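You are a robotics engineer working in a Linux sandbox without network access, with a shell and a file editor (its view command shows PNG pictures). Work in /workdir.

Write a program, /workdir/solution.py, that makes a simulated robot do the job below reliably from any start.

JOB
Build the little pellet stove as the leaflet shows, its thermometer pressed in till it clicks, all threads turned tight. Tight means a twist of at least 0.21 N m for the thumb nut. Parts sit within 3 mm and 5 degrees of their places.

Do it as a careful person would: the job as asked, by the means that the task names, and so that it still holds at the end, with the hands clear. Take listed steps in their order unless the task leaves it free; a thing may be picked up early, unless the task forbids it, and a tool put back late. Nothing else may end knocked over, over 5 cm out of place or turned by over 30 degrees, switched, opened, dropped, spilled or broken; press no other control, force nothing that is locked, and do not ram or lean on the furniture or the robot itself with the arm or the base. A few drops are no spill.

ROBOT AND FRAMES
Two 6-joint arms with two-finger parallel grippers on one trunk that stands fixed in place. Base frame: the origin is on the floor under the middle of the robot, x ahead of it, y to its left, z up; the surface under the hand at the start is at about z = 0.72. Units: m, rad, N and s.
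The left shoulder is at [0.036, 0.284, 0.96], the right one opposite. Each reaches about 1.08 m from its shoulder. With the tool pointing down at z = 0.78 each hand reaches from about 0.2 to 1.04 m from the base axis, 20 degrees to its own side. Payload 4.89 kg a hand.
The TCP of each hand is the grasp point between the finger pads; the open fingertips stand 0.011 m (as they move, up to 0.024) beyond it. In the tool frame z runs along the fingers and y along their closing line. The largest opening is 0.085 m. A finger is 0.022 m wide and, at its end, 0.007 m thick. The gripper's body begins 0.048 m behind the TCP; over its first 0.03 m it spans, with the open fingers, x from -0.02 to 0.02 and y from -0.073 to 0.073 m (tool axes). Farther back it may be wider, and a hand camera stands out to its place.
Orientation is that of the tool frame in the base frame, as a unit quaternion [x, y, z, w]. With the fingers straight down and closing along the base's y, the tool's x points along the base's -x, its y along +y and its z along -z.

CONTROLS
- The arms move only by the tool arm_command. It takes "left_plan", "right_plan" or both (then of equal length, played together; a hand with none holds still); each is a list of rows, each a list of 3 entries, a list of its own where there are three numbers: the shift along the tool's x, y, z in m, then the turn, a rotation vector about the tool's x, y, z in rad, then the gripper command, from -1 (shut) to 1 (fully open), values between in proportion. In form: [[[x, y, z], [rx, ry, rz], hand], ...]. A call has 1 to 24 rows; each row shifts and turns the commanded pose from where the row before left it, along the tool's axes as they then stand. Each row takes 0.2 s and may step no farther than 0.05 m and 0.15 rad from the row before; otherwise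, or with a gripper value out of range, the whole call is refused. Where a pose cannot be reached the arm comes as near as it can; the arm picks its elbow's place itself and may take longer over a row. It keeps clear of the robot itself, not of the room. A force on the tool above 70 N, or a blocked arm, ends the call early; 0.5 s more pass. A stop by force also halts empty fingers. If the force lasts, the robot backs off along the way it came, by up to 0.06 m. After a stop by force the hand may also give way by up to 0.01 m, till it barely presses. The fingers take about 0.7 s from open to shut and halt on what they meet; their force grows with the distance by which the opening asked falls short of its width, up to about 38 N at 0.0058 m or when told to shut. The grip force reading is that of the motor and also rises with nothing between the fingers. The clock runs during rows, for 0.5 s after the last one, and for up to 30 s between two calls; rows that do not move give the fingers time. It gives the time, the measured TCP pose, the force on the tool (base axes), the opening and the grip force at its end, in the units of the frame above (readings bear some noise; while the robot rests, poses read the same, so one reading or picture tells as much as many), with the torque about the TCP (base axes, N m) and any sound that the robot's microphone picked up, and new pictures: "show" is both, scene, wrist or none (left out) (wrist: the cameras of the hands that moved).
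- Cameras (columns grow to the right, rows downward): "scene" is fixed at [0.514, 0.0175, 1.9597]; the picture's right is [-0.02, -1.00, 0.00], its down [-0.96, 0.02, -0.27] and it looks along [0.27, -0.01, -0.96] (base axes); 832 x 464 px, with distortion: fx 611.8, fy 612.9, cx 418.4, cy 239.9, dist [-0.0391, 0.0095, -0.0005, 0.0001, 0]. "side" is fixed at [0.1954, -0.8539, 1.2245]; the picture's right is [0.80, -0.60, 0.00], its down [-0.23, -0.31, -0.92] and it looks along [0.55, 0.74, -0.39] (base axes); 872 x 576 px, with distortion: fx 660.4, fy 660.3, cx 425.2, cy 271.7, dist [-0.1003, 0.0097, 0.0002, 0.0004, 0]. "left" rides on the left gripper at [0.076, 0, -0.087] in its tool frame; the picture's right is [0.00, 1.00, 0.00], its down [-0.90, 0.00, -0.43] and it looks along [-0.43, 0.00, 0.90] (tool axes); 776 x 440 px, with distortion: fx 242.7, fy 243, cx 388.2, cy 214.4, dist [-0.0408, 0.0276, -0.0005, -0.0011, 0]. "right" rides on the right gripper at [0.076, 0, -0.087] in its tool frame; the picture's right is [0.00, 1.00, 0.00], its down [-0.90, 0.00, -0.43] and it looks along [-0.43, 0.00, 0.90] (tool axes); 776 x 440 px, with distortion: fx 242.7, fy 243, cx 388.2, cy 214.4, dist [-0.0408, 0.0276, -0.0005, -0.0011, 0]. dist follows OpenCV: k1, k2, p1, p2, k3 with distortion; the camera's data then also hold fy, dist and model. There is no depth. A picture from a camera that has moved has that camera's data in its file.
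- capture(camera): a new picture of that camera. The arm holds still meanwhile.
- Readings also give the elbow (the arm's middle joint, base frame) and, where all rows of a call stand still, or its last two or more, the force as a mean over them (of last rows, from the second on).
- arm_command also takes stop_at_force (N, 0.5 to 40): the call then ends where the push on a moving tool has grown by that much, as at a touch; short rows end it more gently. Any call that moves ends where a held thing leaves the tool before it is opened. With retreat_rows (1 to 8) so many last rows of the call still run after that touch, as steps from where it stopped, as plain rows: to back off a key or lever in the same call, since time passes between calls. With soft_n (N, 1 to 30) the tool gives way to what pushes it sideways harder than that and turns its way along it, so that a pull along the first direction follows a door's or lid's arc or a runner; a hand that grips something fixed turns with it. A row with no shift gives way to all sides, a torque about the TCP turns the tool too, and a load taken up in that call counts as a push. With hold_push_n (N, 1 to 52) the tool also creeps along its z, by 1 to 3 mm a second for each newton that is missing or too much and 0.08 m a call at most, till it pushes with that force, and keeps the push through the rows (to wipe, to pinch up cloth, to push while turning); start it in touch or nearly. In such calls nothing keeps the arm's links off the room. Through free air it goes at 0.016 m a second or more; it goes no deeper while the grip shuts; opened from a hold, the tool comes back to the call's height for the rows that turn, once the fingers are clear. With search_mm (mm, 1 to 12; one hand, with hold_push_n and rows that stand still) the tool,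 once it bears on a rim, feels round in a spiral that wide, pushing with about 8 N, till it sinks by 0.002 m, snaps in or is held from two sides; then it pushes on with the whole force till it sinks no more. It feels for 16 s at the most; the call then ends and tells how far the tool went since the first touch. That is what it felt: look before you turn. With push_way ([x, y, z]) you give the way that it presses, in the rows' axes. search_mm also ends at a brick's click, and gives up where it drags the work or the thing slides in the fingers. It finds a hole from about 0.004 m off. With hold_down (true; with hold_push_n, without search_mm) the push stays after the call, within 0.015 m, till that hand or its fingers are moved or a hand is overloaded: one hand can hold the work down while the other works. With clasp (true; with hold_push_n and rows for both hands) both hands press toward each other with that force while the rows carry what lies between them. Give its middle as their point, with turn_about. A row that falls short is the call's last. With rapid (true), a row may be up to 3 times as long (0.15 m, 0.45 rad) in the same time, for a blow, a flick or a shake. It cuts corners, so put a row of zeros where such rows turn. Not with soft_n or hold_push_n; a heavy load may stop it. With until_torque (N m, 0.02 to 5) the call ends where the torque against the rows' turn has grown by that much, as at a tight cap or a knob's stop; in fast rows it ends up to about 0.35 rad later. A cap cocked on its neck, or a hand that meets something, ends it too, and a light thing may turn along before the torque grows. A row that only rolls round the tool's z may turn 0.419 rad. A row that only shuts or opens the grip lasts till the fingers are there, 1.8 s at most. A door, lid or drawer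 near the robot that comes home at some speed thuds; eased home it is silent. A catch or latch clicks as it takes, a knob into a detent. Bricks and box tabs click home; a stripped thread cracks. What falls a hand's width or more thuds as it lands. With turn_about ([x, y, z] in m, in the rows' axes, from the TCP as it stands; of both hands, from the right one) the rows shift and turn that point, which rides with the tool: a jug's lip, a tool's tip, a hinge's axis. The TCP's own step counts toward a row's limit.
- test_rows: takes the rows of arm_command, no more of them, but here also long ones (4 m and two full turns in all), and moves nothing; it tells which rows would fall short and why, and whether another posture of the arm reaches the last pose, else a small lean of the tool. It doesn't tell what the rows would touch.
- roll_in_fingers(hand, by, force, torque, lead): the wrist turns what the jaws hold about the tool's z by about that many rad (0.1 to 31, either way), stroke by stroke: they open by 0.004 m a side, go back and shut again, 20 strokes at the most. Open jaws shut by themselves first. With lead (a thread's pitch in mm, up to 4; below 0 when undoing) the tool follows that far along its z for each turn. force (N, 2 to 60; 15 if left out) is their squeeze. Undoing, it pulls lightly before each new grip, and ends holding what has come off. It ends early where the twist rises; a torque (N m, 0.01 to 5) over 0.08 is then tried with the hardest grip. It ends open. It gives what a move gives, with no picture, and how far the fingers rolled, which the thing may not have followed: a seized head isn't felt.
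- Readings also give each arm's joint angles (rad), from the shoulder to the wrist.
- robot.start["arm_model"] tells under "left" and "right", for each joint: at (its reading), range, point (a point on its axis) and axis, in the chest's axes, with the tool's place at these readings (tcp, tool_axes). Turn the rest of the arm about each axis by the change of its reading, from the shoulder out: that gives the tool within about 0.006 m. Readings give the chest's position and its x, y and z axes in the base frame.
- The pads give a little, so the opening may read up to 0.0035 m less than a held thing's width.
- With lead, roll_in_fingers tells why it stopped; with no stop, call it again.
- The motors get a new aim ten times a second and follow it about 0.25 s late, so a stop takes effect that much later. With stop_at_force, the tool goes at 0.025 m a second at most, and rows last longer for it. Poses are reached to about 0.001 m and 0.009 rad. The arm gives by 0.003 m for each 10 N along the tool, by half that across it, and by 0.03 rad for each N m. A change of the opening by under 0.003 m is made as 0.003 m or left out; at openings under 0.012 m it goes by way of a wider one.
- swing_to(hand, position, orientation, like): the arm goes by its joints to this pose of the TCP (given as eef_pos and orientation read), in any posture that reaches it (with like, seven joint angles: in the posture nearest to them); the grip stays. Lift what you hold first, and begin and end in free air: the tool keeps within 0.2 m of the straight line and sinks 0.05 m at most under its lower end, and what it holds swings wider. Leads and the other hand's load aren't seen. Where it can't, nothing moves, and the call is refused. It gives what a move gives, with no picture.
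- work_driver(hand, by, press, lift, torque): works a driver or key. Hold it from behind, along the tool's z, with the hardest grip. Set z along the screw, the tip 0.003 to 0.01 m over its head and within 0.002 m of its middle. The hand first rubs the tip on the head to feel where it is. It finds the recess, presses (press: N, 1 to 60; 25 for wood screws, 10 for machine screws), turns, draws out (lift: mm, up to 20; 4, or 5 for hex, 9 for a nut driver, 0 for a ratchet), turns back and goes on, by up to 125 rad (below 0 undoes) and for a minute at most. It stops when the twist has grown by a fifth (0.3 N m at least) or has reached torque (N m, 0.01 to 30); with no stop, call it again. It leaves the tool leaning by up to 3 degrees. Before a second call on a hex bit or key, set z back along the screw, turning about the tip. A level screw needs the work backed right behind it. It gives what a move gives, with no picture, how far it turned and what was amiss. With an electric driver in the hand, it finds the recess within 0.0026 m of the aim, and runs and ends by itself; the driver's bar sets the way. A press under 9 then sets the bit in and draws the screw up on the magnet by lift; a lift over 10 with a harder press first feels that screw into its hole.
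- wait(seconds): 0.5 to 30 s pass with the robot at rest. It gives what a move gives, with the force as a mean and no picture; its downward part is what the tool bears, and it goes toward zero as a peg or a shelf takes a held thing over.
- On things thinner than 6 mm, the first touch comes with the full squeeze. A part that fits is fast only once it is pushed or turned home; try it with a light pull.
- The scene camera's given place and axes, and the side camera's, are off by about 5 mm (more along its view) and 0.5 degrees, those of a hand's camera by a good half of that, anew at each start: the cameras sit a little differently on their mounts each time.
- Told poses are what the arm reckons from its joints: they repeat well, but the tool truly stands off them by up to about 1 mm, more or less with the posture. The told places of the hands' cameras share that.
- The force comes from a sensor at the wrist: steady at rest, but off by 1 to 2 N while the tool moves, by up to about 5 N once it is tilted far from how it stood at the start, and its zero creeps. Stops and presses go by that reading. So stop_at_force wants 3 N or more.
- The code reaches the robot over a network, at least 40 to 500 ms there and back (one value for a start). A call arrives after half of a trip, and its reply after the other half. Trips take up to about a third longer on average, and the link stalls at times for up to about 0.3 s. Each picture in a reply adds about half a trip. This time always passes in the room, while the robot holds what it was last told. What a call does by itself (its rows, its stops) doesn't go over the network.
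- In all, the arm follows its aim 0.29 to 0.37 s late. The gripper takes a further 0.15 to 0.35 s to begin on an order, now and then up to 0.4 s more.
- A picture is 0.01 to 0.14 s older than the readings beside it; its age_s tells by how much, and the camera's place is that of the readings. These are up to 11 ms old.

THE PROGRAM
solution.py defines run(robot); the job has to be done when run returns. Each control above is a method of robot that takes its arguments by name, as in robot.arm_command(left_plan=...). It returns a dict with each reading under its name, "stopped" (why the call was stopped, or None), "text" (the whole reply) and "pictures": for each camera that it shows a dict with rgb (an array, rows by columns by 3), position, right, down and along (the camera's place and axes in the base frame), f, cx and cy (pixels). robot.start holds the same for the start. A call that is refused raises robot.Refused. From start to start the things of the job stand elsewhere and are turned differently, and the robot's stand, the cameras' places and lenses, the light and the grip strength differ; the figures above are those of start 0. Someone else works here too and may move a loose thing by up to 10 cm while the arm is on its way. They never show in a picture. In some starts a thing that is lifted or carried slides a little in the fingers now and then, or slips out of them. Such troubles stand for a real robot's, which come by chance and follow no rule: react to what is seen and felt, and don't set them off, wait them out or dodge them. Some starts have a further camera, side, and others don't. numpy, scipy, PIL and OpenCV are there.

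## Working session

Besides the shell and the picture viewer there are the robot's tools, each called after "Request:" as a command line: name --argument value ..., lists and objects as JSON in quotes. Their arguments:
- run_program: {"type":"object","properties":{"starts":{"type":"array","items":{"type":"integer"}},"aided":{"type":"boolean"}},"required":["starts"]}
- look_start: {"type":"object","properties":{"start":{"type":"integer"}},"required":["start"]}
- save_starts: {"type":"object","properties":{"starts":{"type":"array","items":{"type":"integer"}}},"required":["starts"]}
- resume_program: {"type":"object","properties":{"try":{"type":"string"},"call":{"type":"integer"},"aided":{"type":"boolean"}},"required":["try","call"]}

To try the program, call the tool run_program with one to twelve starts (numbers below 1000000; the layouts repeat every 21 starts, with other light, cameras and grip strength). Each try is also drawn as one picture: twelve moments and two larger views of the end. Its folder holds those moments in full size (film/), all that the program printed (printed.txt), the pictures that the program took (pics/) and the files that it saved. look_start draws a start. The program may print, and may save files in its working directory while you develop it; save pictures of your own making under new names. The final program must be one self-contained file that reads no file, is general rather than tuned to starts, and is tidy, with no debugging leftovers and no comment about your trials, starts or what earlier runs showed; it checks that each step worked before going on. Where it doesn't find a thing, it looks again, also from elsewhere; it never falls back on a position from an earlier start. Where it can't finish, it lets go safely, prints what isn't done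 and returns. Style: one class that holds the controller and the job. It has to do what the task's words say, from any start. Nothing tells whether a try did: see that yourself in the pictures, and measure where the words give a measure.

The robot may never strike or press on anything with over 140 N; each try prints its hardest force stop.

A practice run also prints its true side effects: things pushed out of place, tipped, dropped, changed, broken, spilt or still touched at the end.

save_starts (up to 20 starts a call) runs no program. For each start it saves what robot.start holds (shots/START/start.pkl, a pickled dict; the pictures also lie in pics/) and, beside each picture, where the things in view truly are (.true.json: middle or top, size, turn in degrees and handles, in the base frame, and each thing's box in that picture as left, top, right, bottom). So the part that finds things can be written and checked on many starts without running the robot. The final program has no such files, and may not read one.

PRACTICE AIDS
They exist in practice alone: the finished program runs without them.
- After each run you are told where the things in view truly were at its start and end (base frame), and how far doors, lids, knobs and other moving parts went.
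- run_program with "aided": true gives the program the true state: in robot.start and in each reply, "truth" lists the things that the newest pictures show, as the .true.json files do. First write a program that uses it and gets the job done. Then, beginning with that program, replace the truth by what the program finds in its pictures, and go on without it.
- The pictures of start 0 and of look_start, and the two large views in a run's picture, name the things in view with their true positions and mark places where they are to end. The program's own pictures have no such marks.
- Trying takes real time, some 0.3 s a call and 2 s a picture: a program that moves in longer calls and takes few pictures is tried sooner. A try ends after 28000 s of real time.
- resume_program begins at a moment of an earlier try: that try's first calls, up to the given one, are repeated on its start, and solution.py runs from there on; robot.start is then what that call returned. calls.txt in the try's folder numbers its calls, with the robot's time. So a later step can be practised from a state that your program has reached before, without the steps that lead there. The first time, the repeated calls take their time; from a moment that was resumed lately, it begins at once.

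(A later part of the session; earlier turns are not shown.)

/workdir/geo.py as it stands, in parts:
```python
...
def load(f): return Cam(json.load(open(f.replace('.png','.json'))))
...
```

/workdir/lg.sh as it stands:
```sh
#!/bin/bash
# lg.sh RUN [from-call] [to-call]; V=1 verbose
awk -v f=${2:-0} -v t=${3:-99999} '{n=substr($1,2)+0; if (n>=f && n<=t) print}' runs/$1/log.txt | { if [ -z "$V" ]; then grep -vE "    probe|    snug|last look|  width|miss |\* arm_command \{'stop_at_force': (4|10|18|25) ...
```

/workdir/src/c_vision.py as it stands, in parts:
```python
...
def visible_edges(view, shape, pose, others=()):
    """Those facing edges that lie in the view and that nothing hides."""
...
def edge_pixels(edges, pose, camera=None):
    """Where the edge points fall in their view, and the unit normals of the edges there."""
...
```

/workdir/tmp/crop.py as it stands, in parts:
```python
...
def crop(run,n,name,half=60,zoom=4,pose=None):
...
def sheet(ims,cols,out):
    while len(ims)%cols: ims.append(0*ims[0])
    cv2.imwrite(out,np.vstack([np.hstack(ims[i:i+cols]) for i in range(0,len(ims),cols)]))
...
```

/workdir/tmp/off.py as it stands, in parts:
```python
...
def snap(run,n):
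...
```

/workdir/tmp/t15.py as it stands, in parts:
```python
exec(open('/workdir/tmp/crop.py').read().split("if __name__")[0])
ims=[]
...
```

```bash
cd /workdir; ./lg.sh 032_start22 | grep -vE "find |  hold|parent|lowered|calibrated|both" | head -150
```

```text
[3] table (-0.3 -2.7 0.0 | -0.07) 0.86
[6] table (-0.1 -3.2 0.0 | 0.14) 0.84
[25] == checkpoint survey t 97.8 real 188
[25] work place 0.57 (-142.2 -74.8 0.0 | 2.55) (-34.6 -20.0 0.0 | -15.00) -0.06 ['brick', 'nut', 'lid']
[25] take brick right lean 0 skew 0 width 0.05 open 0.08
[31]   backing out None
[32] take brick right lean 0 skew 0 width 0.05 open 0.08
[34] take brick right lean 8 skew 0 width 0.05 open 0.08
[40] park brick (633.1 -177.8 720.0 | -59.91) lean 8
[48] take nut left lean 0 skew 0 width 0.028 open 0.058
[57] park nut (591.6 202.0 720.0 | 0.22) lean 0
[65] take lid left lean 0 skew 0 width 0.019 open 0.049
[71] park lid (711.2 302.5 720.0 | 0.22) lean 0
[79] take base left lean 0 skew 0 width 0.004 open 0.034
[87]   dragged [16.7 10.2  0. ] [-0.1  -0.15 -0.23] None
[91]   now (-136.3 -61.7 0.0 | 1.99) (6.5 12.8 0.0 | -0.56)
[109] == checkpoint near t 311.3 real 476
[109] take brick right lean 0 skew 0 width 0.05 open 0.08
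[138]   before release [0.236 0.499 3.317] 0.2
[143]   seat brick 0.99 0.99 [0.459 0.034 0.016] 0.3 err [ 0.4 -0.9  0. ] yaw -88.0
[143] == checkpoint step 0 brick t 380.4 real 570
[143] take brick right lean 0 skew 0 width 0.05 open 0.08
[177]   before release [ 0.147 -0.608  1.205] 1.2
[182]   seat brick 0.96 0.96 [-0.14  -1.013 -0.305] 0.5 err [ 1.2 -1.3 -0.3] yaw -88.0
[182] == checkpoint step 1 brick t 454.1 real 680
[182] take brick right lean 0 skew 0 width 0.05 open 0.08
[218]   before release [ 0.209  0.982 10.405] 0.3
[223]   seat brick 0.69 0.77 [-0.531  1.137 -1.256] 2.7 err [ 1.2 -1.2 -1.3] yaw -88.0
[223] == checkpoint step 2 brick t 528.3 real 789
[223] take brick right lean 0 skew 0 width 0.05 open 0.08
[255]   before release [ 0.017 -0.351 11.204] 0.8
[260]   seat brick 0.96 0.98 [ 0.023 -0.699 -0.584] 2.0 err [ 1.4 -0.6 -0.6] yaw -89.0
[260] == checkpoint step 3 brick t 595.5 real 885
[260] take guard right lean 15 skew 0 width 0.003 open 0.033
[294]     slide [-0.126  3.846 15.386] [0.2 0.1 0.1] [-0.034 -0.018  0.006]
[295]     slide [ 0.353  2.74  15.758] [-0.5  0.4 -0.2] [ 0.052  0.13  -0.019]
[296]     slide [ 0.431  2.037 15.658] [-0.2  0.2 -0.4] [ 0.039  0.039 -0.025]
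[297]     slide [ 0.584  0.923 15.886] [ 0.1  0.2 -0.4] [ 0.049  0.017 -0.002]
[298]     slide [ 0.262  0.233 15.786] [ 0.1  0.1 -0.7] [ 0.079  0.017 -0.002]
[299]     slide [-0.057 -0.586 15.897] [-0.3  0.8 -0.7] [ 0.157  0.033 -0.042]
[300]     slide [ 0.025 -0.638 15.915] [-0.2  2.6  0.2] [ 0.508  0.028 -0.021]
[302]     sunk [-0.143 -0.298  8.878] [-0.1  0.5 -0.1] [ 0.088  0.004 -0.027]
[303]     levelled [ 0.121 -0.248  1.339] [-0.3 -0.4 -0.4] [ 0.065 -0.007 -0.054]
[305]   before release [0.215 0.378 0.628] 0.2
[310]   seat guard 0.87 0.88 [ 0.542 -0.448  0.47 ] 0.2 err [ 1.7 -1.3  0.5] yaw -88.0
[310] == checkpoint step 4 guard t 686.4 real 1040
[310] take grate right lean 15 skew 0 width 0.003 open 0.033
[371]   before release [-0.359  0.608  1.334] 3.3
[376]   seat grate 0.67 0.67 [-1.489 -0.491  0.351] 2.4 err [-0.6 -0.3  0. ] yaw 92.0
[376] == checkpoint step 5 grate t 803.0 real 1229
[381]   pushed -0.030137265137314403 [-23.3  -8.8   5.2] None
[386] back (-102.2 -48.2 0.0 | -2.17) (-0.8 -0.4 0.0 | 1.67)
[391]   pushed -0.028687673902460055 [-31.   -8.5   5.5] None
[395] back (-74.5 -36.5 0.0 | -6.52) (-5.7 -3.3 0.0 | 2.07)
[400]   pushed -0.027129992364777703 [-24.3  -4.5   2.3] None
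[404] back (-39.1 -24.2 0.0 | -12.78) (-3.2 -5.2 0.0 | 2.22)
[409]   pushed -1.2975517102253171e-17 [-28.7   8.5   3. ] None
[413] back (-31.4 -26.1 0.0 | -12.41) (-4.1 -0.1 0.0 | 0.37)
[415]   sway 0.89 [-3.686 -0.19  51.844] err [-1.9 -0.4 -0.1] tilt 6 yaw -102.0
[424]   sway 0.96 [-3.816 -0.087 51.827] err [-1.5 -0.3 -0.1] tilt 6 yaw -102.0
[433]   sway 0.93 [-3.612 -0.246 51.846] err [-1.8 -0.3 -0.1] tilt 6 yaw -102.0
[442]   sway 0.92 [-3.598 -0.143 51.848] err [-1.7 -0.4 -0.1] tilt 6 yaw -102.0
[442] SETBACK the guard keeps leaning
[442] == checkpoint setback t 957.0 real 1452
[445]   sway 0.96 [-3.856 -0.25  51.835] err [-1.6 -0.4 -0.1] tilt 6 yaw -102.0
[454]   sway 0.89 [-3.409 -0.104 51.852] err [-2.1 -0.4 -0.1] tilt 6 yaw -102.0
[463]   sway 0.93 [-3.021 -0.005 51.879] err [-1.8 -0.3 -0.1] tilt 6 yaw -102.0
[472]   sway 0.91 [-3.601 -0.216 51.847] err [-1.9 -0.4 -0.1] tilt 6 yaw -102.0
[472] SETBACK the guard keeps leaning
[472] == checkpoint setback t 1022.6 real 1545
[475]   sway 0.9 [-3.922 -0.287 51.819] err [-2.3 -0.4 -0.1] tilt 6 yaw -102.0
[484]   sway 0.92 [-3.63  -0.037 51.835] err [-2.  -0.  -0.1] tilt 6 yaw -102.0
[493]   sway 0.92 [-3.626 -0.231 51.842] err [-1.9 -0.1 -0.1] tilt 6 yaw -102.0
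[502]   sway 0.9 [-3.665 -0.255 51.839] err [-1.6 -0.1 -0.1] tilt 6 yaw -102.0
[502] SETBACK the guard keeps leaning
[502] == checkpoint setback t 1087.0 real 1637
[505]   sway 0.95 [-3.499 -0.169 51.846] err [-1.9 -0.4 -0.1] tilt 6 yaw -102.0
[514]   sway 0.95 [-3.725 -0.144 51.833] err [-1.5 -0.3 -0.1] tilt 6 yaw -102.0
[523]   sway 0.91 [-3.066 -0.091 51.882] err [-1.8 -0.4 -0.1] tilt 6 yaw -102.0
[532]   sway 0.93 [-3.632 -0.253 51.84 ] err [-1.8 -0.1 -0.1] tilt 6 yaw -102.0
[532] SETBACK the guard keeps leaning
[532] == checkpoint setback t 1152.0 real 1731
[535]   sway 0.91 [-3.789 -0.076 51.831] err [-2.1 -0.2 -0.1] tilt 6 yaw -102.0
[544]   sway 0.94 [-3.588 -0.149 51.84 ] err [-1.6 -0.3 -0.1] tilt 6 yaw -102.0
[553]   sway 0.96 [ 0.303  0.071 51.998] err [-0.8 -0.2 -0. ] yaw -102.0
[553] == checkpoint righted t 1196.6 real 1796
[553] take hood left lean 38 skew 0 width 0.0174 open 0.047
[561] park hood (733.5 -277.4 720.0 | 83.20) lean 38
[573] take hood right lean 45 skew 0 width 0.0174 open 0.047
[582] SETBACK there is no clear way
[582] == checkpoint setback t 1279.3 real 1918
[592] take hood right lean 45 skew 0 width 0.0174 open 0.047
[601] SETBACK there is no clear way
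[601] == checkpoint setback t 1321.1 real 1974
[611] take hood right lean 45 skew 0 width 0.0174 open 0.047
[620] SETBACK there is no clear way
[620] == checkpoint setback t 1362.7 real 2025
[630] take hood right lean 45 skew 0 width 0.0174 open 0.047
[639] SETBACK there is no clear way
[639] == checkpoint setback t 1404.3 real 2069
[649] take hood right lean 45 skew 0 width 0.0174 open 0.047
[658] SETBACK there is no clear way
[658] == checkpoint setback t 1446.6 real 2120
```

```bash
cd /workdir; V=1 ./lg.sh 032_start22 413 445 | head -40; V=1 ./lg.sh 032_start22 544 553; sed -n '416,426p;546,554p' runs/032_start22/calls.txt | cut -c1-250; grep -h -E "sway|  now|back |pushed|dragged|SETBACK" runs/032_start{61,45,34,50,35}/log.txt | cut -c1-150
```

```text
[413]   find base 0.46 of [0.46] (903.2 102.9 720.0 | -12.37) 
[413] back (-31.4 -26.1 0.0 | -12.41) (-4.1 -0.1 0.0 | 0.37)
[415]   find base 0.51 of [0.51] (902.7 103.1 720.0 | -12.53) 
[415]   parent base 0.65 (0.4 0.4 0.0 | 0.07)
[415]   sway 0.89 [-3.686 -0.19  51.844] err [-1.9 -0.4 -0.1] tilt 6 yaw -102.0
[424]   find base 0.47 of [0.47] (903.0 102.9 720.0 | -12.46) 
[424]   parent base 0.68 (0.5 0.5 0.0 | 0.10)
[424]   sway 0.96 [-3.816 -0.087 51.827] err [-1.5 -0.3 -0.1] tilt 6 yaw -102.0
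[433]   find base 0.51 of [0.51] (902.8 103.1 720.0 | -12.47) 
[433]   parent base 0.63 (0.4 0.5 0.0 | 0.08)
[433]   sway 0.93 [-3.612 -0.246 51.846] err [-1.8 -0.3 -0.1] tilt 6 yaw -102.0
[442]   find base 0.48 of [0.48] (902.9 102.9 720.0 | -12.52) 
[442]   parent base 0.64 (0.4 0.5 0.0 | 0.08)
[442]   sway 0.92 [-3.598 -0.143 51.848] err [-1.7 -0.4 -0.1] tilt 6 yaw -102.0
[442] SETBACK the guard keeps leaning
[442] == checkpoint setback t 957.0 real 1452
[445]   find base 0.50 of [0.5] (903.1 102.9 720.0 | -12.46) 
[445]   parent base 0.65 (0.4 0.5 0.0 | 0.07)
[445]   sway 0.96 [-3.856 -0.25  51.835] err [-1.6 -0.4 -0.1] tilt 6 yaw -102.0
[544]   find base 0.49 of [0.49] (902.9 103.0 720.0 | -12.47) 
[544]   parent base 0.68 (0.4 0.5 0.0 | 0.08)
[544]   sway 0.94 [-3.588 -0.149 51.84 ] err [-1.6 -0.3 -0.1] tilt 6 yaw -102.0
[553]   find base 0.50 of [0.5] (904.1 103.1 720.0 | -12.19) 
[553]   parent base 0.75 (0.1 0.3 0.0 | 0.05)
[553]   sway 0.96 [ 0.303  0.071 51.998] err [-0.8 -0.2 -0. ] yaw -102.0
[553] == checkpoint righted t 1196.6 real 1796
[553] take hood left lean 38 skew 0 width 0.0174 open 0.047
416 899.9 s arm_command
417 901.4 s arm_command
418 903.8 s arm_command
419 907.8 s arm_command
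420 909.9 s arm_command
421 912.1 s arm_command
422 914.5 s arm_command
423 915.8 s arm_command
424 917.0 s arm_command
425 920.0 s arm_command
426 921.6 s arm_command
546 1181.2 s arm_command
547 1183.4 s arm_command
548 1187.2 s arm_command
549 1189.3 s arm_command
550 1191.7 s arm_command
551 1194.1 s arm_command
552 1195.4 s arm_command
553 1196.6 s arm_command
554 1211.3 s arm_command
[47]   dragged [15.4 -0.6 -2.7] [ 0.08 -0.19  0.32] None
[51]   now (-34.6 6.7 0.0 | 0.00 0.00 -8.03) (1.7 1.9 0.0 | 0.00 0.00 0.70)
[308]   sway 0.97 [-2.228  0.224 51.932] err [-0.9 -0.7 -0. ] tilt 3 yaw -98.0
[317]   sway 0.98 [ 0.028  0.313 51.989] err [-0.7  0.1 -0. ] tilt 0 yaw -98.0
[32]   dragged [21.1 -2.4  0.1] [-0.03 -0.21  0.21] None
[36]   now (-34.7 6.3 0.0 | 0.00 0.00 -1.44) (5.0 0.9 0.0 | 0.00 0.00 0.77)
[343] SETBACK the grate does not go into its place
[343] == checkpoint setback t 698.0 real 1159
[536]   sway 0.69 [ 2.72  -0.515 51.963] err [-1.7 -0.1 -0. ] tilt 4 yaw -92.0
[546]   sway 0.76 [-1.213 -0.613 51.982] err [ 0.   0.5 -0. ] tilt 2 yaw -92.0
[559] SETBACK there is no clear way
[559] == checkpoint setback t 1107.7 real 1882
[648] SETBACK the nut does not come tight on the hood
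[648] == checkpoint setback t 1485.8 real 2457
[658] SETBACK the nut slipped out of the fingers
[658] == checkpoint setback t 1507.8 real 2485
[676] SETBACK the nut slipped out of the fingers
[676] == checkpoint setback t 1552.8 real 2544
[762] SETBACK the nut slipped out of the fingers
[762] == checkpoint setback t 1841.8 real 2885
[842] SETBACK the nut slipped out of the fingers
[842] == checkpoint setback t 2120.7 real 3212
[47]   dragged [15.7  0.3 -2.4] [-0.07 -0.2   0.18] None
[51]   now (-32.0 6.9 0.0 | 0.00 0.00 -7.89) (4.2 2.6 0.0 | 0.00 0.00 0.85)
[303]   sway 0.97 [-0.261  0.167 52.004] err [ 0.5 -0.7  0. ] tilt 0 yaw 82.0
[49]   dragged [16.1  9.3  0.8] [ 0.06 -0.13 -0.32] None
[53]   now (-107.5 -46.3 0.0 | 0.00 0.00 1.34) (8.9 14.0 0.0 | 0.00 0.00 -0.83)
[88] SETBACK the brick slipped out of the fingers
[88] == checkpoint setback t 273.4 real 416
[471]   pushed -0.020357567299146093 [-31.1 -11.4   2.6] None
[476] back (-76.0 -31.4 0.0 | 0.00 0.00 -4.24) (-1.7 -4.2 0.0 | 0.00 0.00 2.51)
[481]   pushed -0.023842336709068036 [-29.5  -8.8   1.4] None
[485] back (-43.4 -16.7 0.0 | 0.00 0.00 -11.99) (-2.9 -7.4 0.0 | 0.00 0.00 3.01)
[490]   pushed -1.3720105013838613e-15 [-32.2   8.5   7.3] None
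[494] back (-36.5 -18.4 0.0 | 0.00 0.00 -11.88) (-4.9 -0.2 0.0 | 0.00 0.00 0.11)
[496]   sway 0.94 [-4.422 -0.07  51.776] err [ 0.1  0.2 -0.1] tilt 6 yaw -102.0
[505]   sway 0.93 [-3.814 -0.107 51.827] err [ 0.8  0.3 -0.1] tilt 5 yaw -102.0
[514]   sway 0.96 [ 0.429  0.049 51.997] err [ 0.  1. -0.] tilt 0 yaw -102.0
[566] SETBACK the nut slipped out of the fingers
[566] == checkpoint setback t 1184.8 real 1931
[618] SETBACK the nut is out of reach
[618] == checkpoint setback t 1495.8 real 3195
[619] SETBACK the nut is out of reach
[619] == checkpoint setback t 1526.8 real 3660
[620] SETBACK the nut is out of reach
[620] == checkpoint setback t 1557.7 real 4120
[621] SETBACK the nut is out of reach
[621] == checkpoint setback t 1588.7 real 4582
[622] SETBACK the nut is out of reach
[622] == checkpoint setback t 1619.6 real 5055
[78]   dragged [15.9 -1.4 -3.4] [ 0.2  -0.16  0.23] None
[82]   now (-30.5 7.0 0.0 | 0.00 0.00 -7.79) (5.7 2.8 0.0 | 0.00 0.00 0.95)
[336]   sway 0.95 [-4.507  0.034 51.782] err [ 0.9 -0.1 -0.1] tilt 6 yaw -98.0
[345]   sway 0.98 [ 0.396  0.252 51.99 ] err [ 0.7 -0.1 -0. ] tilt 0 yaw -98.0
```

```bash
cd /workdir; ls runs/032_start22/ runs/032_start22/film runs/032_start22/snaps | head -80; cat tmp/crop.py
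```

```text
runs/032_start22/:
calls.txt
film
film.png
log.txt
pics
printed.txt
snaps
solution.py
state_109.pkl
state_143.pkl
state_182.pkl
state_223.pkl
state_25.pkl
state_260.pkl
state_310.pkl
state_376.pkl
state_442.pkl
state_472.pkl
state_502.pkl
state_532.pkl
state_553.pkl
state_582.pkl
state_601.pkl
state_620.pkl
state_639.pkl
state_658.pkl

runs/032_start22/film:
00_0s.png
01_57s.png
02_117s.png
03_169s.png
04_240s.png
05_340s.png
06_527s.png
07_722s.png
08_892s.png
09_1045s.png
10_1289s.png
11_1466s.png

runs/032_start22/snaps:
0003.pkl
0003.png
0006.pkl
0006.png
0008.pkl
0008.png
0010.pkl
0010.png
0012.pkl
0012.png
0014.pkl
0014.png
0016.pkl
0016.png
0019.pkl
0019.png
0021.pkl
0021.png
0023.pkl
0023.png
0025.pkl
0025.png
0028.pkl
0028.png
0031.pkl
0031.png
0034.pkl
0034.png
0036.pkl
0036.png
0039.pkl
0039.png
0043.pkl
0043.png
0048.pkl
0048.png
0051.pkl
exec(open('/workdir/tmp/off.py').read())
def crop(run,n,name,half=60,zoom=4,pose=None):
    b,v=snap(run,n); c=[t for t in DEV.truth if NAMES.get(t['name'])==name]
    cam=camera_pose(v)
    if pose is None:
        t=min(c,key=lambda t:size(t['centre']-cam[:3,3])); ctr=np.array([t['centre']]); print(n,t['centre'],t['tilt'],t['yaw'])
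    else: ctr=middle_of(SHAPES[name],pose)[None]
    px=project(v,carry(inverse(cam),ctr))[0]
    im=cv2.warpAffine(v.image-12,np.array([[zoom,0,zoom*(half-px[0])],[0,zoom,zoom*(half-px[1])]]),(2*half*zoom,)*2,flags=cv2.INTER_CUBIC).clip(0,255).astype('u1')[...,::-1].copy()
    if pose is not None:
        e=visible_edges(v,SHAPES[name],pose); p,_=edge_pixels(e,pose)
        for q in (p-px+half)*zoom: cv2.circle(im,tuple(int(round(x)) for x in q),1,(0,0,255),-1)
    return im
def sheet(ims,cols,out):
    while len(ims)%cols: ims.append(0*ims[0])
    cv2.imwrite(out,np.vstack([np.hstack(ims[i:i+cols]) for i in range(0,len(ims),cols)]))
if __name__=='__main__' and len(sys.argv)>2:
    sheet([crop(sys.argv[1],int(n),sys.argv[2],45,4) for n in sys.argv[3:]],4,'/workdir/tmp/a.png')
```

```bash
cd /workdir; ./lg.sh 032_start45 280 700 | grep -vE "find |calibrated|both" | head -150
```

```text
[281]   hold 0.12 (-0.1 -0.0 0.0 | 0.00) 0.42 (2.9 -0.1 0.3 | 0.00 0.96 -0.01) F [-0.6  0.5 -2.5]
[281]   parent base 0.4 (-0.7 0.5 0.0 | -0.06)
[283]   hold 0.41 (-0.0 -0.1 -0.0 | -0.01) 0.39 (-0.3 -0.1 0.2 | 0.00 -0.32 -0.01) F [-0.5  0.6 -2.8]
[283]   parent base 0.61 (-1.3 0.1 0.0 | -0.01)
[300]   lowered F [-0.5  0.4 -2.1] M [-0.1  -0.09 -0.06] [ 0.792  1.098 -0.016]
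[301]   hold 0.19 (-0.1 -0.1 -0.1 | -0.01 -0.01 0.00) 0.36 (-0.5 -0.2 -2.5 | 0.00 7.64 -0.01) F [-0.8  0.3 -2.3]
[301]   before release [-3.073  0.859  3.292] 7.6
[304]   hold 0.16 (-0.0 0.0 -0.0 | -0.00) 0.42 (1.3 -0.1 1.9 | 0.00 -5.14 0.00) F [-1.1  1.6 -3.8]
[318]   lowered F [ 0.3  0.4 -0.5] M [ 0.03  0.   -0.05] [0.253 0.54  1.034]
[319]   hold 0.15 (0.0 0.0 -0.0 | 0.00) 0.43 (-1.5 0.0 -5.0 | -0.01 4.61 0.00) F [ 0.1  0.5 -0.9]
[319]   before release [-2.168  0.589  6.608] 4.4
[322]   hold 0.21 (0.1 -0.0 0.1 | 0.01 0.01 -0.00) 0.44 (0.9 -0.1 4.4 | 0.01 -4.36 -0.01) F [-0.8  0.8 -3.4]
[340]   lowered F [-0.9  0.5 -1.2] M [-0.03 -0.08 -0.06] [-0.291  0.264  2.029]
[341]   lowered F [ 0.2  0.6 -0.9] M [-0.01 -0.07 -0.07] [-0.291  0.264  2.029]
[342]   hold 0.10 (0.1 0.0 0.0 | -0.00) 0.38 (-6.1 -0.1 1.1 | 0.01 4.18 0.00) F [ 0.3  0.4 -2. ]
[342]   before release [3.111 0.163 3.127] 4.3
[343] SETBACK the grate does not go into its place
[343] == checkpoint setback t 698.0 real 1159
[346]   hold 0.26 (-0.1 0.0 -0.1 | -0.00 0.01 0.00) 0.35 (4.8 0.0 -2.1 | -0.00 -3.92 -0.00) F [-1.8  0.5 -1.7]
[351] take grate right lean 15 skew 0 width 0.003 open 0.033
[360]   hold 0.32 (0.2 -0.1 0.3 | 0.02 -0.00 -0.02) 0.39 (0.2 -0.1 0.9 | 0.01 0.53 -0.01) F [-0.6  0.8 -2.5]
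[360]   parent base 0.56 (-0.2 -0.2 0.0 | -0.05)
[362]   hold 0.42 (0.1 -0.1 0.1 | 0.01 -0.00 -0.01) 0.42 (-0.6 -0.1 0.9 | 0.00 -0.48 -0.00) F [-0.9  0.6 -2.9]
[362]   parent base 0.6 (0.2 -0.0 0.0 | 0.00)
[466]   lowered F [-0.1  0.5  0.3] M [-0.09 -0.12 -0.08] [-0.913  0.447  7.363]
[467]   lowered F [-0.3  0.9 -0.5] M [-0.11 -0.17 -0.08] [-0.71   0.353  6.963]
[468]   hold 0.41 (-0.5 -0.1 -0.3 | -0.01 0.02 0.02) 0.42 (-0.5 -0.1 -1.0 | 0.00 -0.26 -0.00) F [-0.7  0.8 -1.2]
[468]   before release [-0.407  0.298  7.387] 0.3
[471]   hold 0.48 (-0.1 -0.1 -0.1 | 0.00 0.02 -0.00) 0.49 (-0.1 -0.1 -0.2 | 0.01 0.20 -0.01) F [ 0.5  0.3 -3.7]
[471]   parent base 0.58 (0.1 0.3 0.0 | 0.05)
[510]   lowered F [-0.6 -0.1 -1.8] M [ 0.   -0.09 -0.01] [ 1.017  2.117 -0.211]
[511]   hold 0.16 (-0.0 0.0 -0.1 | -0.01 0.00 0.00) 0.33 (-1.2 0.0 -3.1 | -0.01 7.40 0.00) F [-0.5  0.3 -1.7]
[511]   before release [-2.309  2.112  3.357] 7.1
[514]   hold 0.21 (-0.1 0.0 -0.1 | 0.00) 0.46 (1.8 -0.1 2.4 | 0.00 -5.40 -0.01) F [-0.9  0.1 -3.1]
[528]   lowered F [0.1 1.  0. ] M [-0.12 -0.06 -0.06] [-0.431  0.343  1.099]
[529]   hold 0.21 (-0.1 0.1 -0.2 | -0.01 -0.01 0.00) 0.25 (0.5 0.0 -0.1 | -0.00 -1.88 0.00) F [-0.2  1.2  0. ]
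[529]   before release [-0.431  0.343  1.099] 0.3
[534]   parent base 0.39 (0.4 -0.2 0.0 | -0.04)
[534]   seat grate 0.55 0.58 [-0.755 -0.14   0.538] 2.4 err [-1.7  0.1  0.2] yaw 88.0
[534] == checkpoint step 5 grate t 1025.1 real 1768
[536]   parent base 0.64 (0.1 -0.0 0.0 | 0.06)
[536]   sway 0.69 [ 2.72  -0.515 51.963] err [-1.7 -0.1 -0. ] tilt 4 yaw -92.0
[546]   parent base 0.63 (0.2 0.3 0.0 | -0.00)
[546]   sway 0.76 [-1.213 -0.613 51.982] err [ 0.   0.5 -0. ] tilt 2 yaw -92.0
[546] == checkpoint righted t 1058.8 real 1810
[546] take hood left lean 45 skew 0 width 0.0174 open 0.047
[550] take hood left lean 52 skew 0 width 0.0174 open 0.047
[558] park hood (725.0 -275.5 720.0 | 78.62) lean 52
[559] SETBACK there is no clear way
[559] == checkpoint setback t 1107.7 real 1882
[562]   hold 0.76 (-0.3 -0.2 -0.1 | 0.02 -0.06 0.01) 0.78 (-0.7 -0.2 -0.5 | 0.03 0.02 -0.00) F [ 1.6 -0.2 -5.7]
[567] take hood left lean 30 skew 0 width 0.0174 open 0.047
[575] park hood (725.0 -275.5 720.0 | 78.56) lean 30
[579]   hold 0.31 (-0.1 -0.1 0.1 | 0.01 -0.04 -0.01) 0.49 (-1.0 -0.2 -0.0 | 0.03 -0.42 -0.02) F [ 0.3 -0.5 -7.1]
[587]   parent base 0.65 (0.0 0.2 0.0 | 0.02)
[587] take hood right lean 15 skew 0 width 0.0174 open 0.047
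[596]   hold 0.34 (-0.1 -0.1 -0.0 | 0.03 -0.02 -0.03) 0.41 (-0.4 -0.1 -0.7 | 0.02 0.32 -0.02) F [ 0.3 -0.8 -7.7]
[598]   hold 0.44 (0.1 -0.1 -0.0 | 0.02 0.03 -0.01) 0.43 (0.2 -0.2 0.2 | 0.02 -0.03 -0.02) F [-0.3  0.7 -8. ]
[620]   lowered F [ 0.2  1.8 -5.3] M [-0.07 -0.02  0.02] [-0.683  0.53   0.788]
[621]   hold 0.48 (0.1 -0.3 0.1 | 0.04 0.03 -0.03) 0.47 (0.1 -0.3 0.6 | 0.03 0.26 -0.03) F [-0.3  0.4 -4.9]
[621]   before release [-0.245  0.116  0.606] 0.0
[626]   seat hood 0.75 0.75 [-0.055 -0.682  0.191] 0.2 err [-1.6 -0.8 -0.1] yaw -92.0
[626] == checkpoint step 6 hood t 1260.6 real 2100
[626] take nut left lean 0 skew 0 width 0.028 open 0.058
[638]   hold 0.77 (-0.4 -0.1 -0.1 | -0.00 0.01 0.00) 0.92 (-2.1 0.0 1.8 | 0.00 -0.45 0.00) F [ 0.1  0.  -0.1]
[638]   parent hood 0.63 (0.5 0.2 0.0 | -0.10)
[640]   hold 0.92 (0.0 -0.2 0.1 | 0.00) 0.92 (-0.3 -0.2 0.7 | 0.00 -0.58 0.00) F [ 0.1 -0.2 -0.1]
[640]   parent hood 0.66 (0.4 0.0 0.0 | -0.02)
[642]   lowered F [ 0.2  0.2 -0.2] M [-0.01 -0.03 -0.02] [ 0.732 -0.219  9.338]
[643]   hold 0.90 (0.1 0.1 0.0 | 0.00 -0.01 -0.00) 0.91 (0.4 0.1 -0.3 | 0.00 -1.20 -0.00) F [ 0.4  0.1 -0.4]
[643]   before release [ 0.72  -0.132  9.536] 0.2
[644]   rolled 18.5 [-2.222 -0.173  8.254]
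[645]   rolled 15.708 [-2.646 -0.189  5.249]
[646]   rolled 7.086 [2.03  1.693 4.128]
[648] SETBACK the nut does not come tight on the hood
[648] == checkpoint setback t 1485.8 real 2457
[649] take nut left lean 1 skew 0 width 0.028 open 0.058
[658]    * arm_command {} stopped in row 7 (left hand): the held thing left the tool
[658] SETBACK the nut slipped out of the fingers
[658] == checkpoint setback t 1507.8 real 2485
[659] search nut
[661]   glance 0.64/0/[851. 176. 817.] 0.44/180/[853. 175. 815.] 0.30/90/[886. 175. 734.] 0.26/90/[855. 175. 822.]
[667]   inspect 0.69/0/84 0.69/0/84 0.69/0/84 0.42/179/88 0.41/179/88 0.40/180/87 0.40/180/87 0.36/0/87 0.28/0/89 0.25/0/89
[667]   inspected nut 0.42 (852.7 175.5 823.6 | 0.00 -179.99 0.88) tilt 179 err [-0.3 -0.6  4.1] yaw 73.0
[667] take nut left lean 53 skew 0 width 0.028 open 0.058
[675] park nut (693.6 308.2 734.0 | 53.68 -72.57 -13.36) tilt 90 lean 38
[676]    * arm_command {} stopped in row 7 (left hand): the held thing left the tool
[676] SETBACK the nut slipped out of the fingers
[676] == checkpoint setback t 1552.8 real 2544
[677] search nut
[679]   glance 0.41/179/[853. 176. 816.] 0.40/180/[853. 176. 815.] 0.19/90/[776. 194. 734.] 0.18/90/[857. 175. 822.]
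[687]   inspect 0.49/0/84 0.34/179/88 0.33/180/87 0.32/180/87 0.32/179/88 0.32/0/87 0.20/90/0 0.18/90/88 0.18/90/88 0.17/90/87
[687]   inspected nut 0.34 (852.7 175.7 823.6 | 0.00 -179.99 0.88) tilt 179 err [-0.3 -0.4  4.1] yaw 73.0
[689]   overview 0.37/180/[826. 189. 728.] 0.24/179/[856. 174. 816.] 0.23/90/[830. 189. 734.] 0.18/0/[1185. -247.  727.] 0.00/90/[721.  52. 734.]
[691]   glance 0.43/179/[852. 175. 816.] 0.42/180/[852. 175. 815.] 0.34/90/[877. 174. 734.] 0.33/90/[851. 180. 822.]
[699]   inspect 0.52/0/84 0.36/179/88 0.36/0/87 0.35/179/88 0.35/179/88 0.33/180/87 0.33/180/87 0.19/90/87 0.19/90/87 0.19/90/87
[699]   inspected nut 0.36 (852.7 175.4 823.9 | 0.00 179.59 0.40) tilt 180 err [-0.2 -0.6  4.4] yaw 73.0
```

```bash
cd /workdir; V=1 W=330 ./lg.sh 032_start45 643 648; grep -h -B0 "rolled" runs/032_start{61,34,35,50}/log.txt | grep -v "\*" | cut -c1-100; V=1 ./lg.sh 032_start45 362 400 | cut -c1-130; V=1 ./lg.sh 032_start45 283 301 | cut -c1-130
```

```text
[643]   hold 0.90 (0.1 0.1 0.0 | 0.00 -0.01 -0.00) 0.91 (0.4 0.1 -0.3 | 0.00 -1.20 -0.00) F [ 0.4  0.1 -0.4]
[643]   before release [ 0.72  -0.132  9.536] 0.2
[644]    * roll_in_fingers {'hand': 'left', 'by': 31, 'force': 15, 'torque': 0.3, 'lead': 1.25} None ['fingers rolled: 18.5', 'strokes: 7']
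[644]   rolled 18.5 [-2.222 -0.173  8.254]
[645]    * roll_in_fingers {'hand': 'left', 'by': 31, 'force': 15, 'torque': 0.3, 'lead': 1.25} None ['fingers rolled: 15.708', 'strokes: 6']
[645]   rolled 15.708 [-2.646 -0.189  5.249]
[646]    * roll_in_fingers {'hand': 'left', 'by': 31, 'force': 15, 'torque': 0.3, 'lead': 1.25} the twist at the wrist rose to the torque asked for ['fingers rolled: 7.086', 'strokes: 5', 'stopped: the twist at the wrist rose to the torque asked for']
[646]   rolled 7.086 [2.03  1.693 4.128]
[648] SETBACK the nut does not come tight on the hood
[648] == checkpoint setback t 1485.8 real 2457
[396]   rolled 18.151 [ 0.678 -0.384  3.587]
[397]   rolled 15.708 [ 0.396 -0.708  1.186]
[398]   rolled 4.433 [ 0.327 -1.437 -0.006]
--
[436]   rolled 18.326 [-0.031  0.736  2.886]
[437]   rolled 15.708 [-0.447  0.682  0.874]
[438]   rolled 3.159 [ 2.183 -1.     0.371]
--
[381]   rolled 18.326 [-1.661  1.191  2.545]
[382]   rolled 15.708 [-1.078  1.419  0.313]
[383]   rolled 4.416 [ 2.482  0.095 -0.161]
--
[422]   rolled 18.5 [-1.996 -0.856  3.479]
[423]   rolled 15.708 [-2.14  -0.779 -0.236]
[424]   rolled 3.648 [ 3.405  0.455 -0.333]
--
[407]   rolled 18.326 [-1.004 -1.67   3.582]
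[408]   rolled 15.708 [-1.257 -1.355  1.181]
[409]   rolled 4.381 [-0.241 -0.792  0.592]
--
[466]   rolled 18.5 [-1.393 -1.947  5.133]
[467]   rolled 15.708 [-1.374 -1.766  2.438]
[468]   rolled 3.368 [-2.581 -1.759  1.437]
--
[594]   rolled 18.5 [-0.634 -1.762  2.842]
[595]   rolled 15.708 [-1.66  -1.245  0.84 ]
[596]   rolled 4.451 [-0.68  -0.15   0.441]
[362]   hold 0.42 (0.1 -0.1 0.1 | 0.01 -0.00 -0.01) 0.42 (-0.6 -0.1 0.9 | 0.00 -0.48 -0.00) F [-0.9  0.6 -2.9]
[362]   parent base 0.6 (0.2 -0.0 0.0 | 0.00)
[363]     miss (0.4 0.0 0.2 | -0.08 -0.13 0.13)
[365]     probe [0. 0. 0.] [-0.37  -0.427 12.237] [0.2 0.  0.1] [-0.003 -0.006  0.   ]
[366]     probe [0. 0. 0.] [-0.297  0.475 10.637] [-0.6 -0.3 -0.8] [ 0.06   0.059 -0.   ]
[367]     probe [0. 0. 0.] [-0.391  0.272  9.837] [-0.4 -0.3 -0.5] [ 0.037  0.04  -0.   ]
[368]     probe [0. 0. 0.] [-0.585  0.066  8.937] [-0.8 -0.3 -0.5] [ 0.031  0.03  -0.   ]
[369]     probe [0. 0. 0.] [-0.798 -0.049  8.163] [-0.1 -0.7 -0.2] [ 0.037  0.035 -0.   ]
[370]     probe [0. 0. 0.] [-1.019  0.134  7.788] [ 0.2 -0.1  0.6] [ 0.055  0.038 -0.   ]
[371]     probe [0. 0. 0.] [-0.719  0.143  7.488] [1.3 0.1 3.9] [ 0.151 -0.113  0.   ]
[372]     probe [-1.    0.03  0.  ] [-1.876 -0.272  8.137] [ 0.8 -0.2 -0.5] [ 0.045  0.034 -0.   ]
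[373]     probe [-1.    0.03  0.  ] [-1.919  0.107  7.588] [ 0.9 -0.2  0.1] [ 0.025  0.056 -0.   ]
[374]     probe [-1.    0.03  0.  ] [-1.919  0.107  7.588] [1.1 0.3 1.5] [ 0.066  0.027 -0.   ]
[375]     probe [-1.    0.03  0.  ] [-1.916  0.007  7.488] [2.  0.1 3.9] [ 0.149 -0.113  0.   ]
[376]     probe [-0.97  1.03  0.  ] [-2.224  0.808  7.763] [ 0.3 -0.6  0. ] [ 0.012 -0.024  0.   ]
[377]     probe [-0.97  1.03  0.  ] [-2.368  0.893  7.571] [0.3 0.2 0.7] [ 0.008  0.034 -0.   ]
[378]     probe [-0.97  1.03  0.  ] [-2.483  1.39   7.471] [1.7 0.4 4.6] [ 0.113 -0.185  0.   ]
[379]     probe [-0.939  2.029  0.   ] [-2.448  2.111  8.637] [-0.3  0.5 -0.1] [ 0.019  0.006 -0.   ]
[380]     probe [-0.939  2.029  0.   ] [-2.641  1.906  7.937] [-0.3  0.6 -0.1] [ 0.019  0.01  -0.   ]
[381]     probe [-0.939  2.029  0.   ] [-2.675  1.986  7.588] [0.2 0.9 2.4] [ 0.075 -0.046  0.   ]
[382]     probe [-1.939  2.059  0.   ] [-2.859  2.499  9.037] [-0.4  0.1 -0.7] [ 0.038  0.038 -0.   ]
[383]     probe [-1.939  2.059  0.   ] [-3.097  2.381  8.046] [-0.1  0.1 -0.5] [ 0.029  0.016 -0.   ]
[384]     probe [-1.939  2.059  0.   ] [-2.99   2.476  7.588] [0.3 0.2 0.6] [ 0.049  0.03  -0.   ]
[385]     probe [-1.939  2.059  0.   ] [-3.087  2.373  7.588] [1.  0.8 3.9] [ 0.139 -0.125  0.   ]
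[386]     probe [-1.969  1.06   0.   ] [-3.223  1.288  8.637] [ 0.2  0.3 -0.3] [ 0.04   0.021 -0.   ]
[387]     probe [-1.969  1.06   0.   ] [-3.051  1.174  7.788] [-0.1  0.   0.6] [ 0.033  0.052 -0.   ]
[388]     probe [-1.969  1.06   0.   ] [-3.151  1.171  7.788] [0.3 0.1 1.7] [ 0.063  0.016 -0.   ]
[389]     probe [-1.999  0.06   0.   ] [-3.105  0.691  8.037] [-0.2 -0.1  0.1] [ 0.011 -0.01   0.   ]
[390]     probe [-1.999  0.06   0.   ] [-3.115  0.481  7.763] [-0.5 -0.1  0.3] [ 0.008  0.047 -0.   ]
[391]     probe [-1.999  0.06   0.   ] [-3.212  0.378  7.463] [0.7 0.2 4.2] [ 0.125 -0.138  0.   ]
[392]     probe [-2.969  1.09   0.   ] [-4.126  1.361  8.537] [0.6 0.1 0.2] [ 0.033 -0.019  0.   ]
[393]     probe [-2.969  1.09   0.   ] [-4.517  1.049  8.037] [0.3 0.1 0.3] [ 0.01  -0.025  0.   ]
[394]     probe [-2.969  1.09   0.   ] [-4.447  1.032  7.588] [ 0.3 -0.3  0.4] [ 0.03   0.033 -0.   ]
[395]     probe [-2.969  1.09   0.   ] [-4.447  1.032  7.588] [1.5 0.3 4.5] [ 0.115 -0.143  0.   ]
[396]     probe [-2.999  0.09   0.   ] [-4.311  0.855  8.537] [ 0.5 -0.2 -0.4] [ 0.042  0.027 -0.   ]
[397]     probe [-2.999  0.09   0.   ] [-4.62   0.126  7.888] [-0.2  0.4  0. ] [ 0.032  0.056 -0.   ]
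[398]     probe [-2.999  0.09   0.   ] [-4.623  0.226  7.688] [-0.2  0.7  1.3] [ 0.035  0.046 -0.   ]
[399]     probe [-2.999  0.09   0.   ] [-4.623  0.226  7.688] [1.  0.7 4.2] [ 0.127 -0.118  0.   ]
[400]     probe [0.03 1.   0.  ] [-1.909  0.827  8.637] [-0.2  0.6 -0.4] [ 0.044  0.019 -0.   ]
[283]   hold 0.41 (-0.0 -0.1 -0.0 | -0.01) 0.39 (-0.3 -0.1 0.2 | 0.00 -0.32 -0.01) F [-0.5  0.6 -2.8]
[283]   parent base 0.61 (-1.3 0.1 0.0 | -0.01)
[286]     miss (-0.3 0.0 0.5 | -0.15 0.02 -0.26)
[288]     probe [0. 0. 0.] [ 0.546 -0.198 11.858] [-0.4  0.2 -0.2] [ 0.015  0.021 -0.   ]
[289]     probe [0. 0. 0.] [ 0.323  0.596 11.158] [-0.4  0.3 -0.1] [-0.006  0.018  0.   ]
[290]     probe [0. 0. 0.] [ 0.625  0.505 10.358] [-0.1  0.4  0.1] [-0.004  0.01   0.   ]
[291]     probe [0. 0. 0.] [0.331 0.296 9.258] [-0.1  0.6  0.2] [-0.005 -0.009  0.   ]
[292]     probe [0. 0. 0.] [0.234 0.193 8.158] [-0.3  0.2  0.2] [-0.003 -0.005  0.   ]
[293]     probe [0. 0. 0.] [0.219 0.181 7.984] [-0.1  0.4  0.8] [-0.008  0.015  0.   ]
[294]     probe [0. 0. 0.] [0.347 0.088 8.001] [1.5 0.4 4.6] [ 0.11  -0.176  0.   ]
[295]     probe [0.029 1.    0.   ] [1.011 1.016 8.958] [-1.1  0.1  0. ] [-0.004 -0.006  0.   ]
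[296]     probe [0.029 1.    0.   ] [1.019 0.717 7.358] [-1.2  0.4  0.3] [-0.009 -0.003  0.   ]
[297]     probe [0.029 1.    0.   ] [0.787 1.81  6.658] [-0.8 -0.1  0.1] [-0.002 -0.     0.   ]
[298]     probe [0.029 1.    0.   ] [0.899 1.413 5.858] [-0.9 -0.3 -0.2] [ 0.005  0.011 -0.   ]
[299]     probe [0.029 1.    0.   ] [0.796 1.51  4.858] [-1.  -0.2  0.2] [-0.011 -0.011  0.   ]
[300]    * arm_command {'stop_at_force': 4} stopped in row 9 (right hand): force
[300]   lowered F [-0.5  0.4 -2.1] M [-0.1  -0.09 -0.06] [ 0.792  1.098 -0.016]
[301]   hold 0.19 (-0.1 -0.1 -0.1 | -0.01 -0.01 0.00) 0.36 (-0.5 -0.2 -2.5 | 0.00 7.64 -0.01) F [-0.8  0.3 -2.3]
[301]   before release [-3.073  0.859  3.292] 7.6
```

```bash
cd /workdir; cat > tmp/t23.py <<'E'
import sys; A=sys.argv[1:]; sys.argv=sys.argv[:1]
exec(open('/workdir/tmp/crop.py').read())
def ov(run,n):
    b,v=snap(run,n); im=cv2.resize((v.image-12).clip(0,255).astype('u1')[60:440,140:640,::-1],None,fx=1.5,fy=1.5,interpolation=cv2.INTER_CUBIC)
    if b.load:
        e=visible_edges(v,b.load.shape,b.load.pose); p,_=edge_pixels(e,b.load.pose)
        for q in (p-(140,60))*1.5: cv2.circle(im,tuple(int(round(x)) for x in q),1,(0,0,255),-1)
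    return im
sheet([ov(A[0],int(n)) for n in A[1:]],2,'/workdir/tmp/a.png')
E
./py tmp/t23.py 032_start45 283 301 362 468
```

```text
(no output)
```

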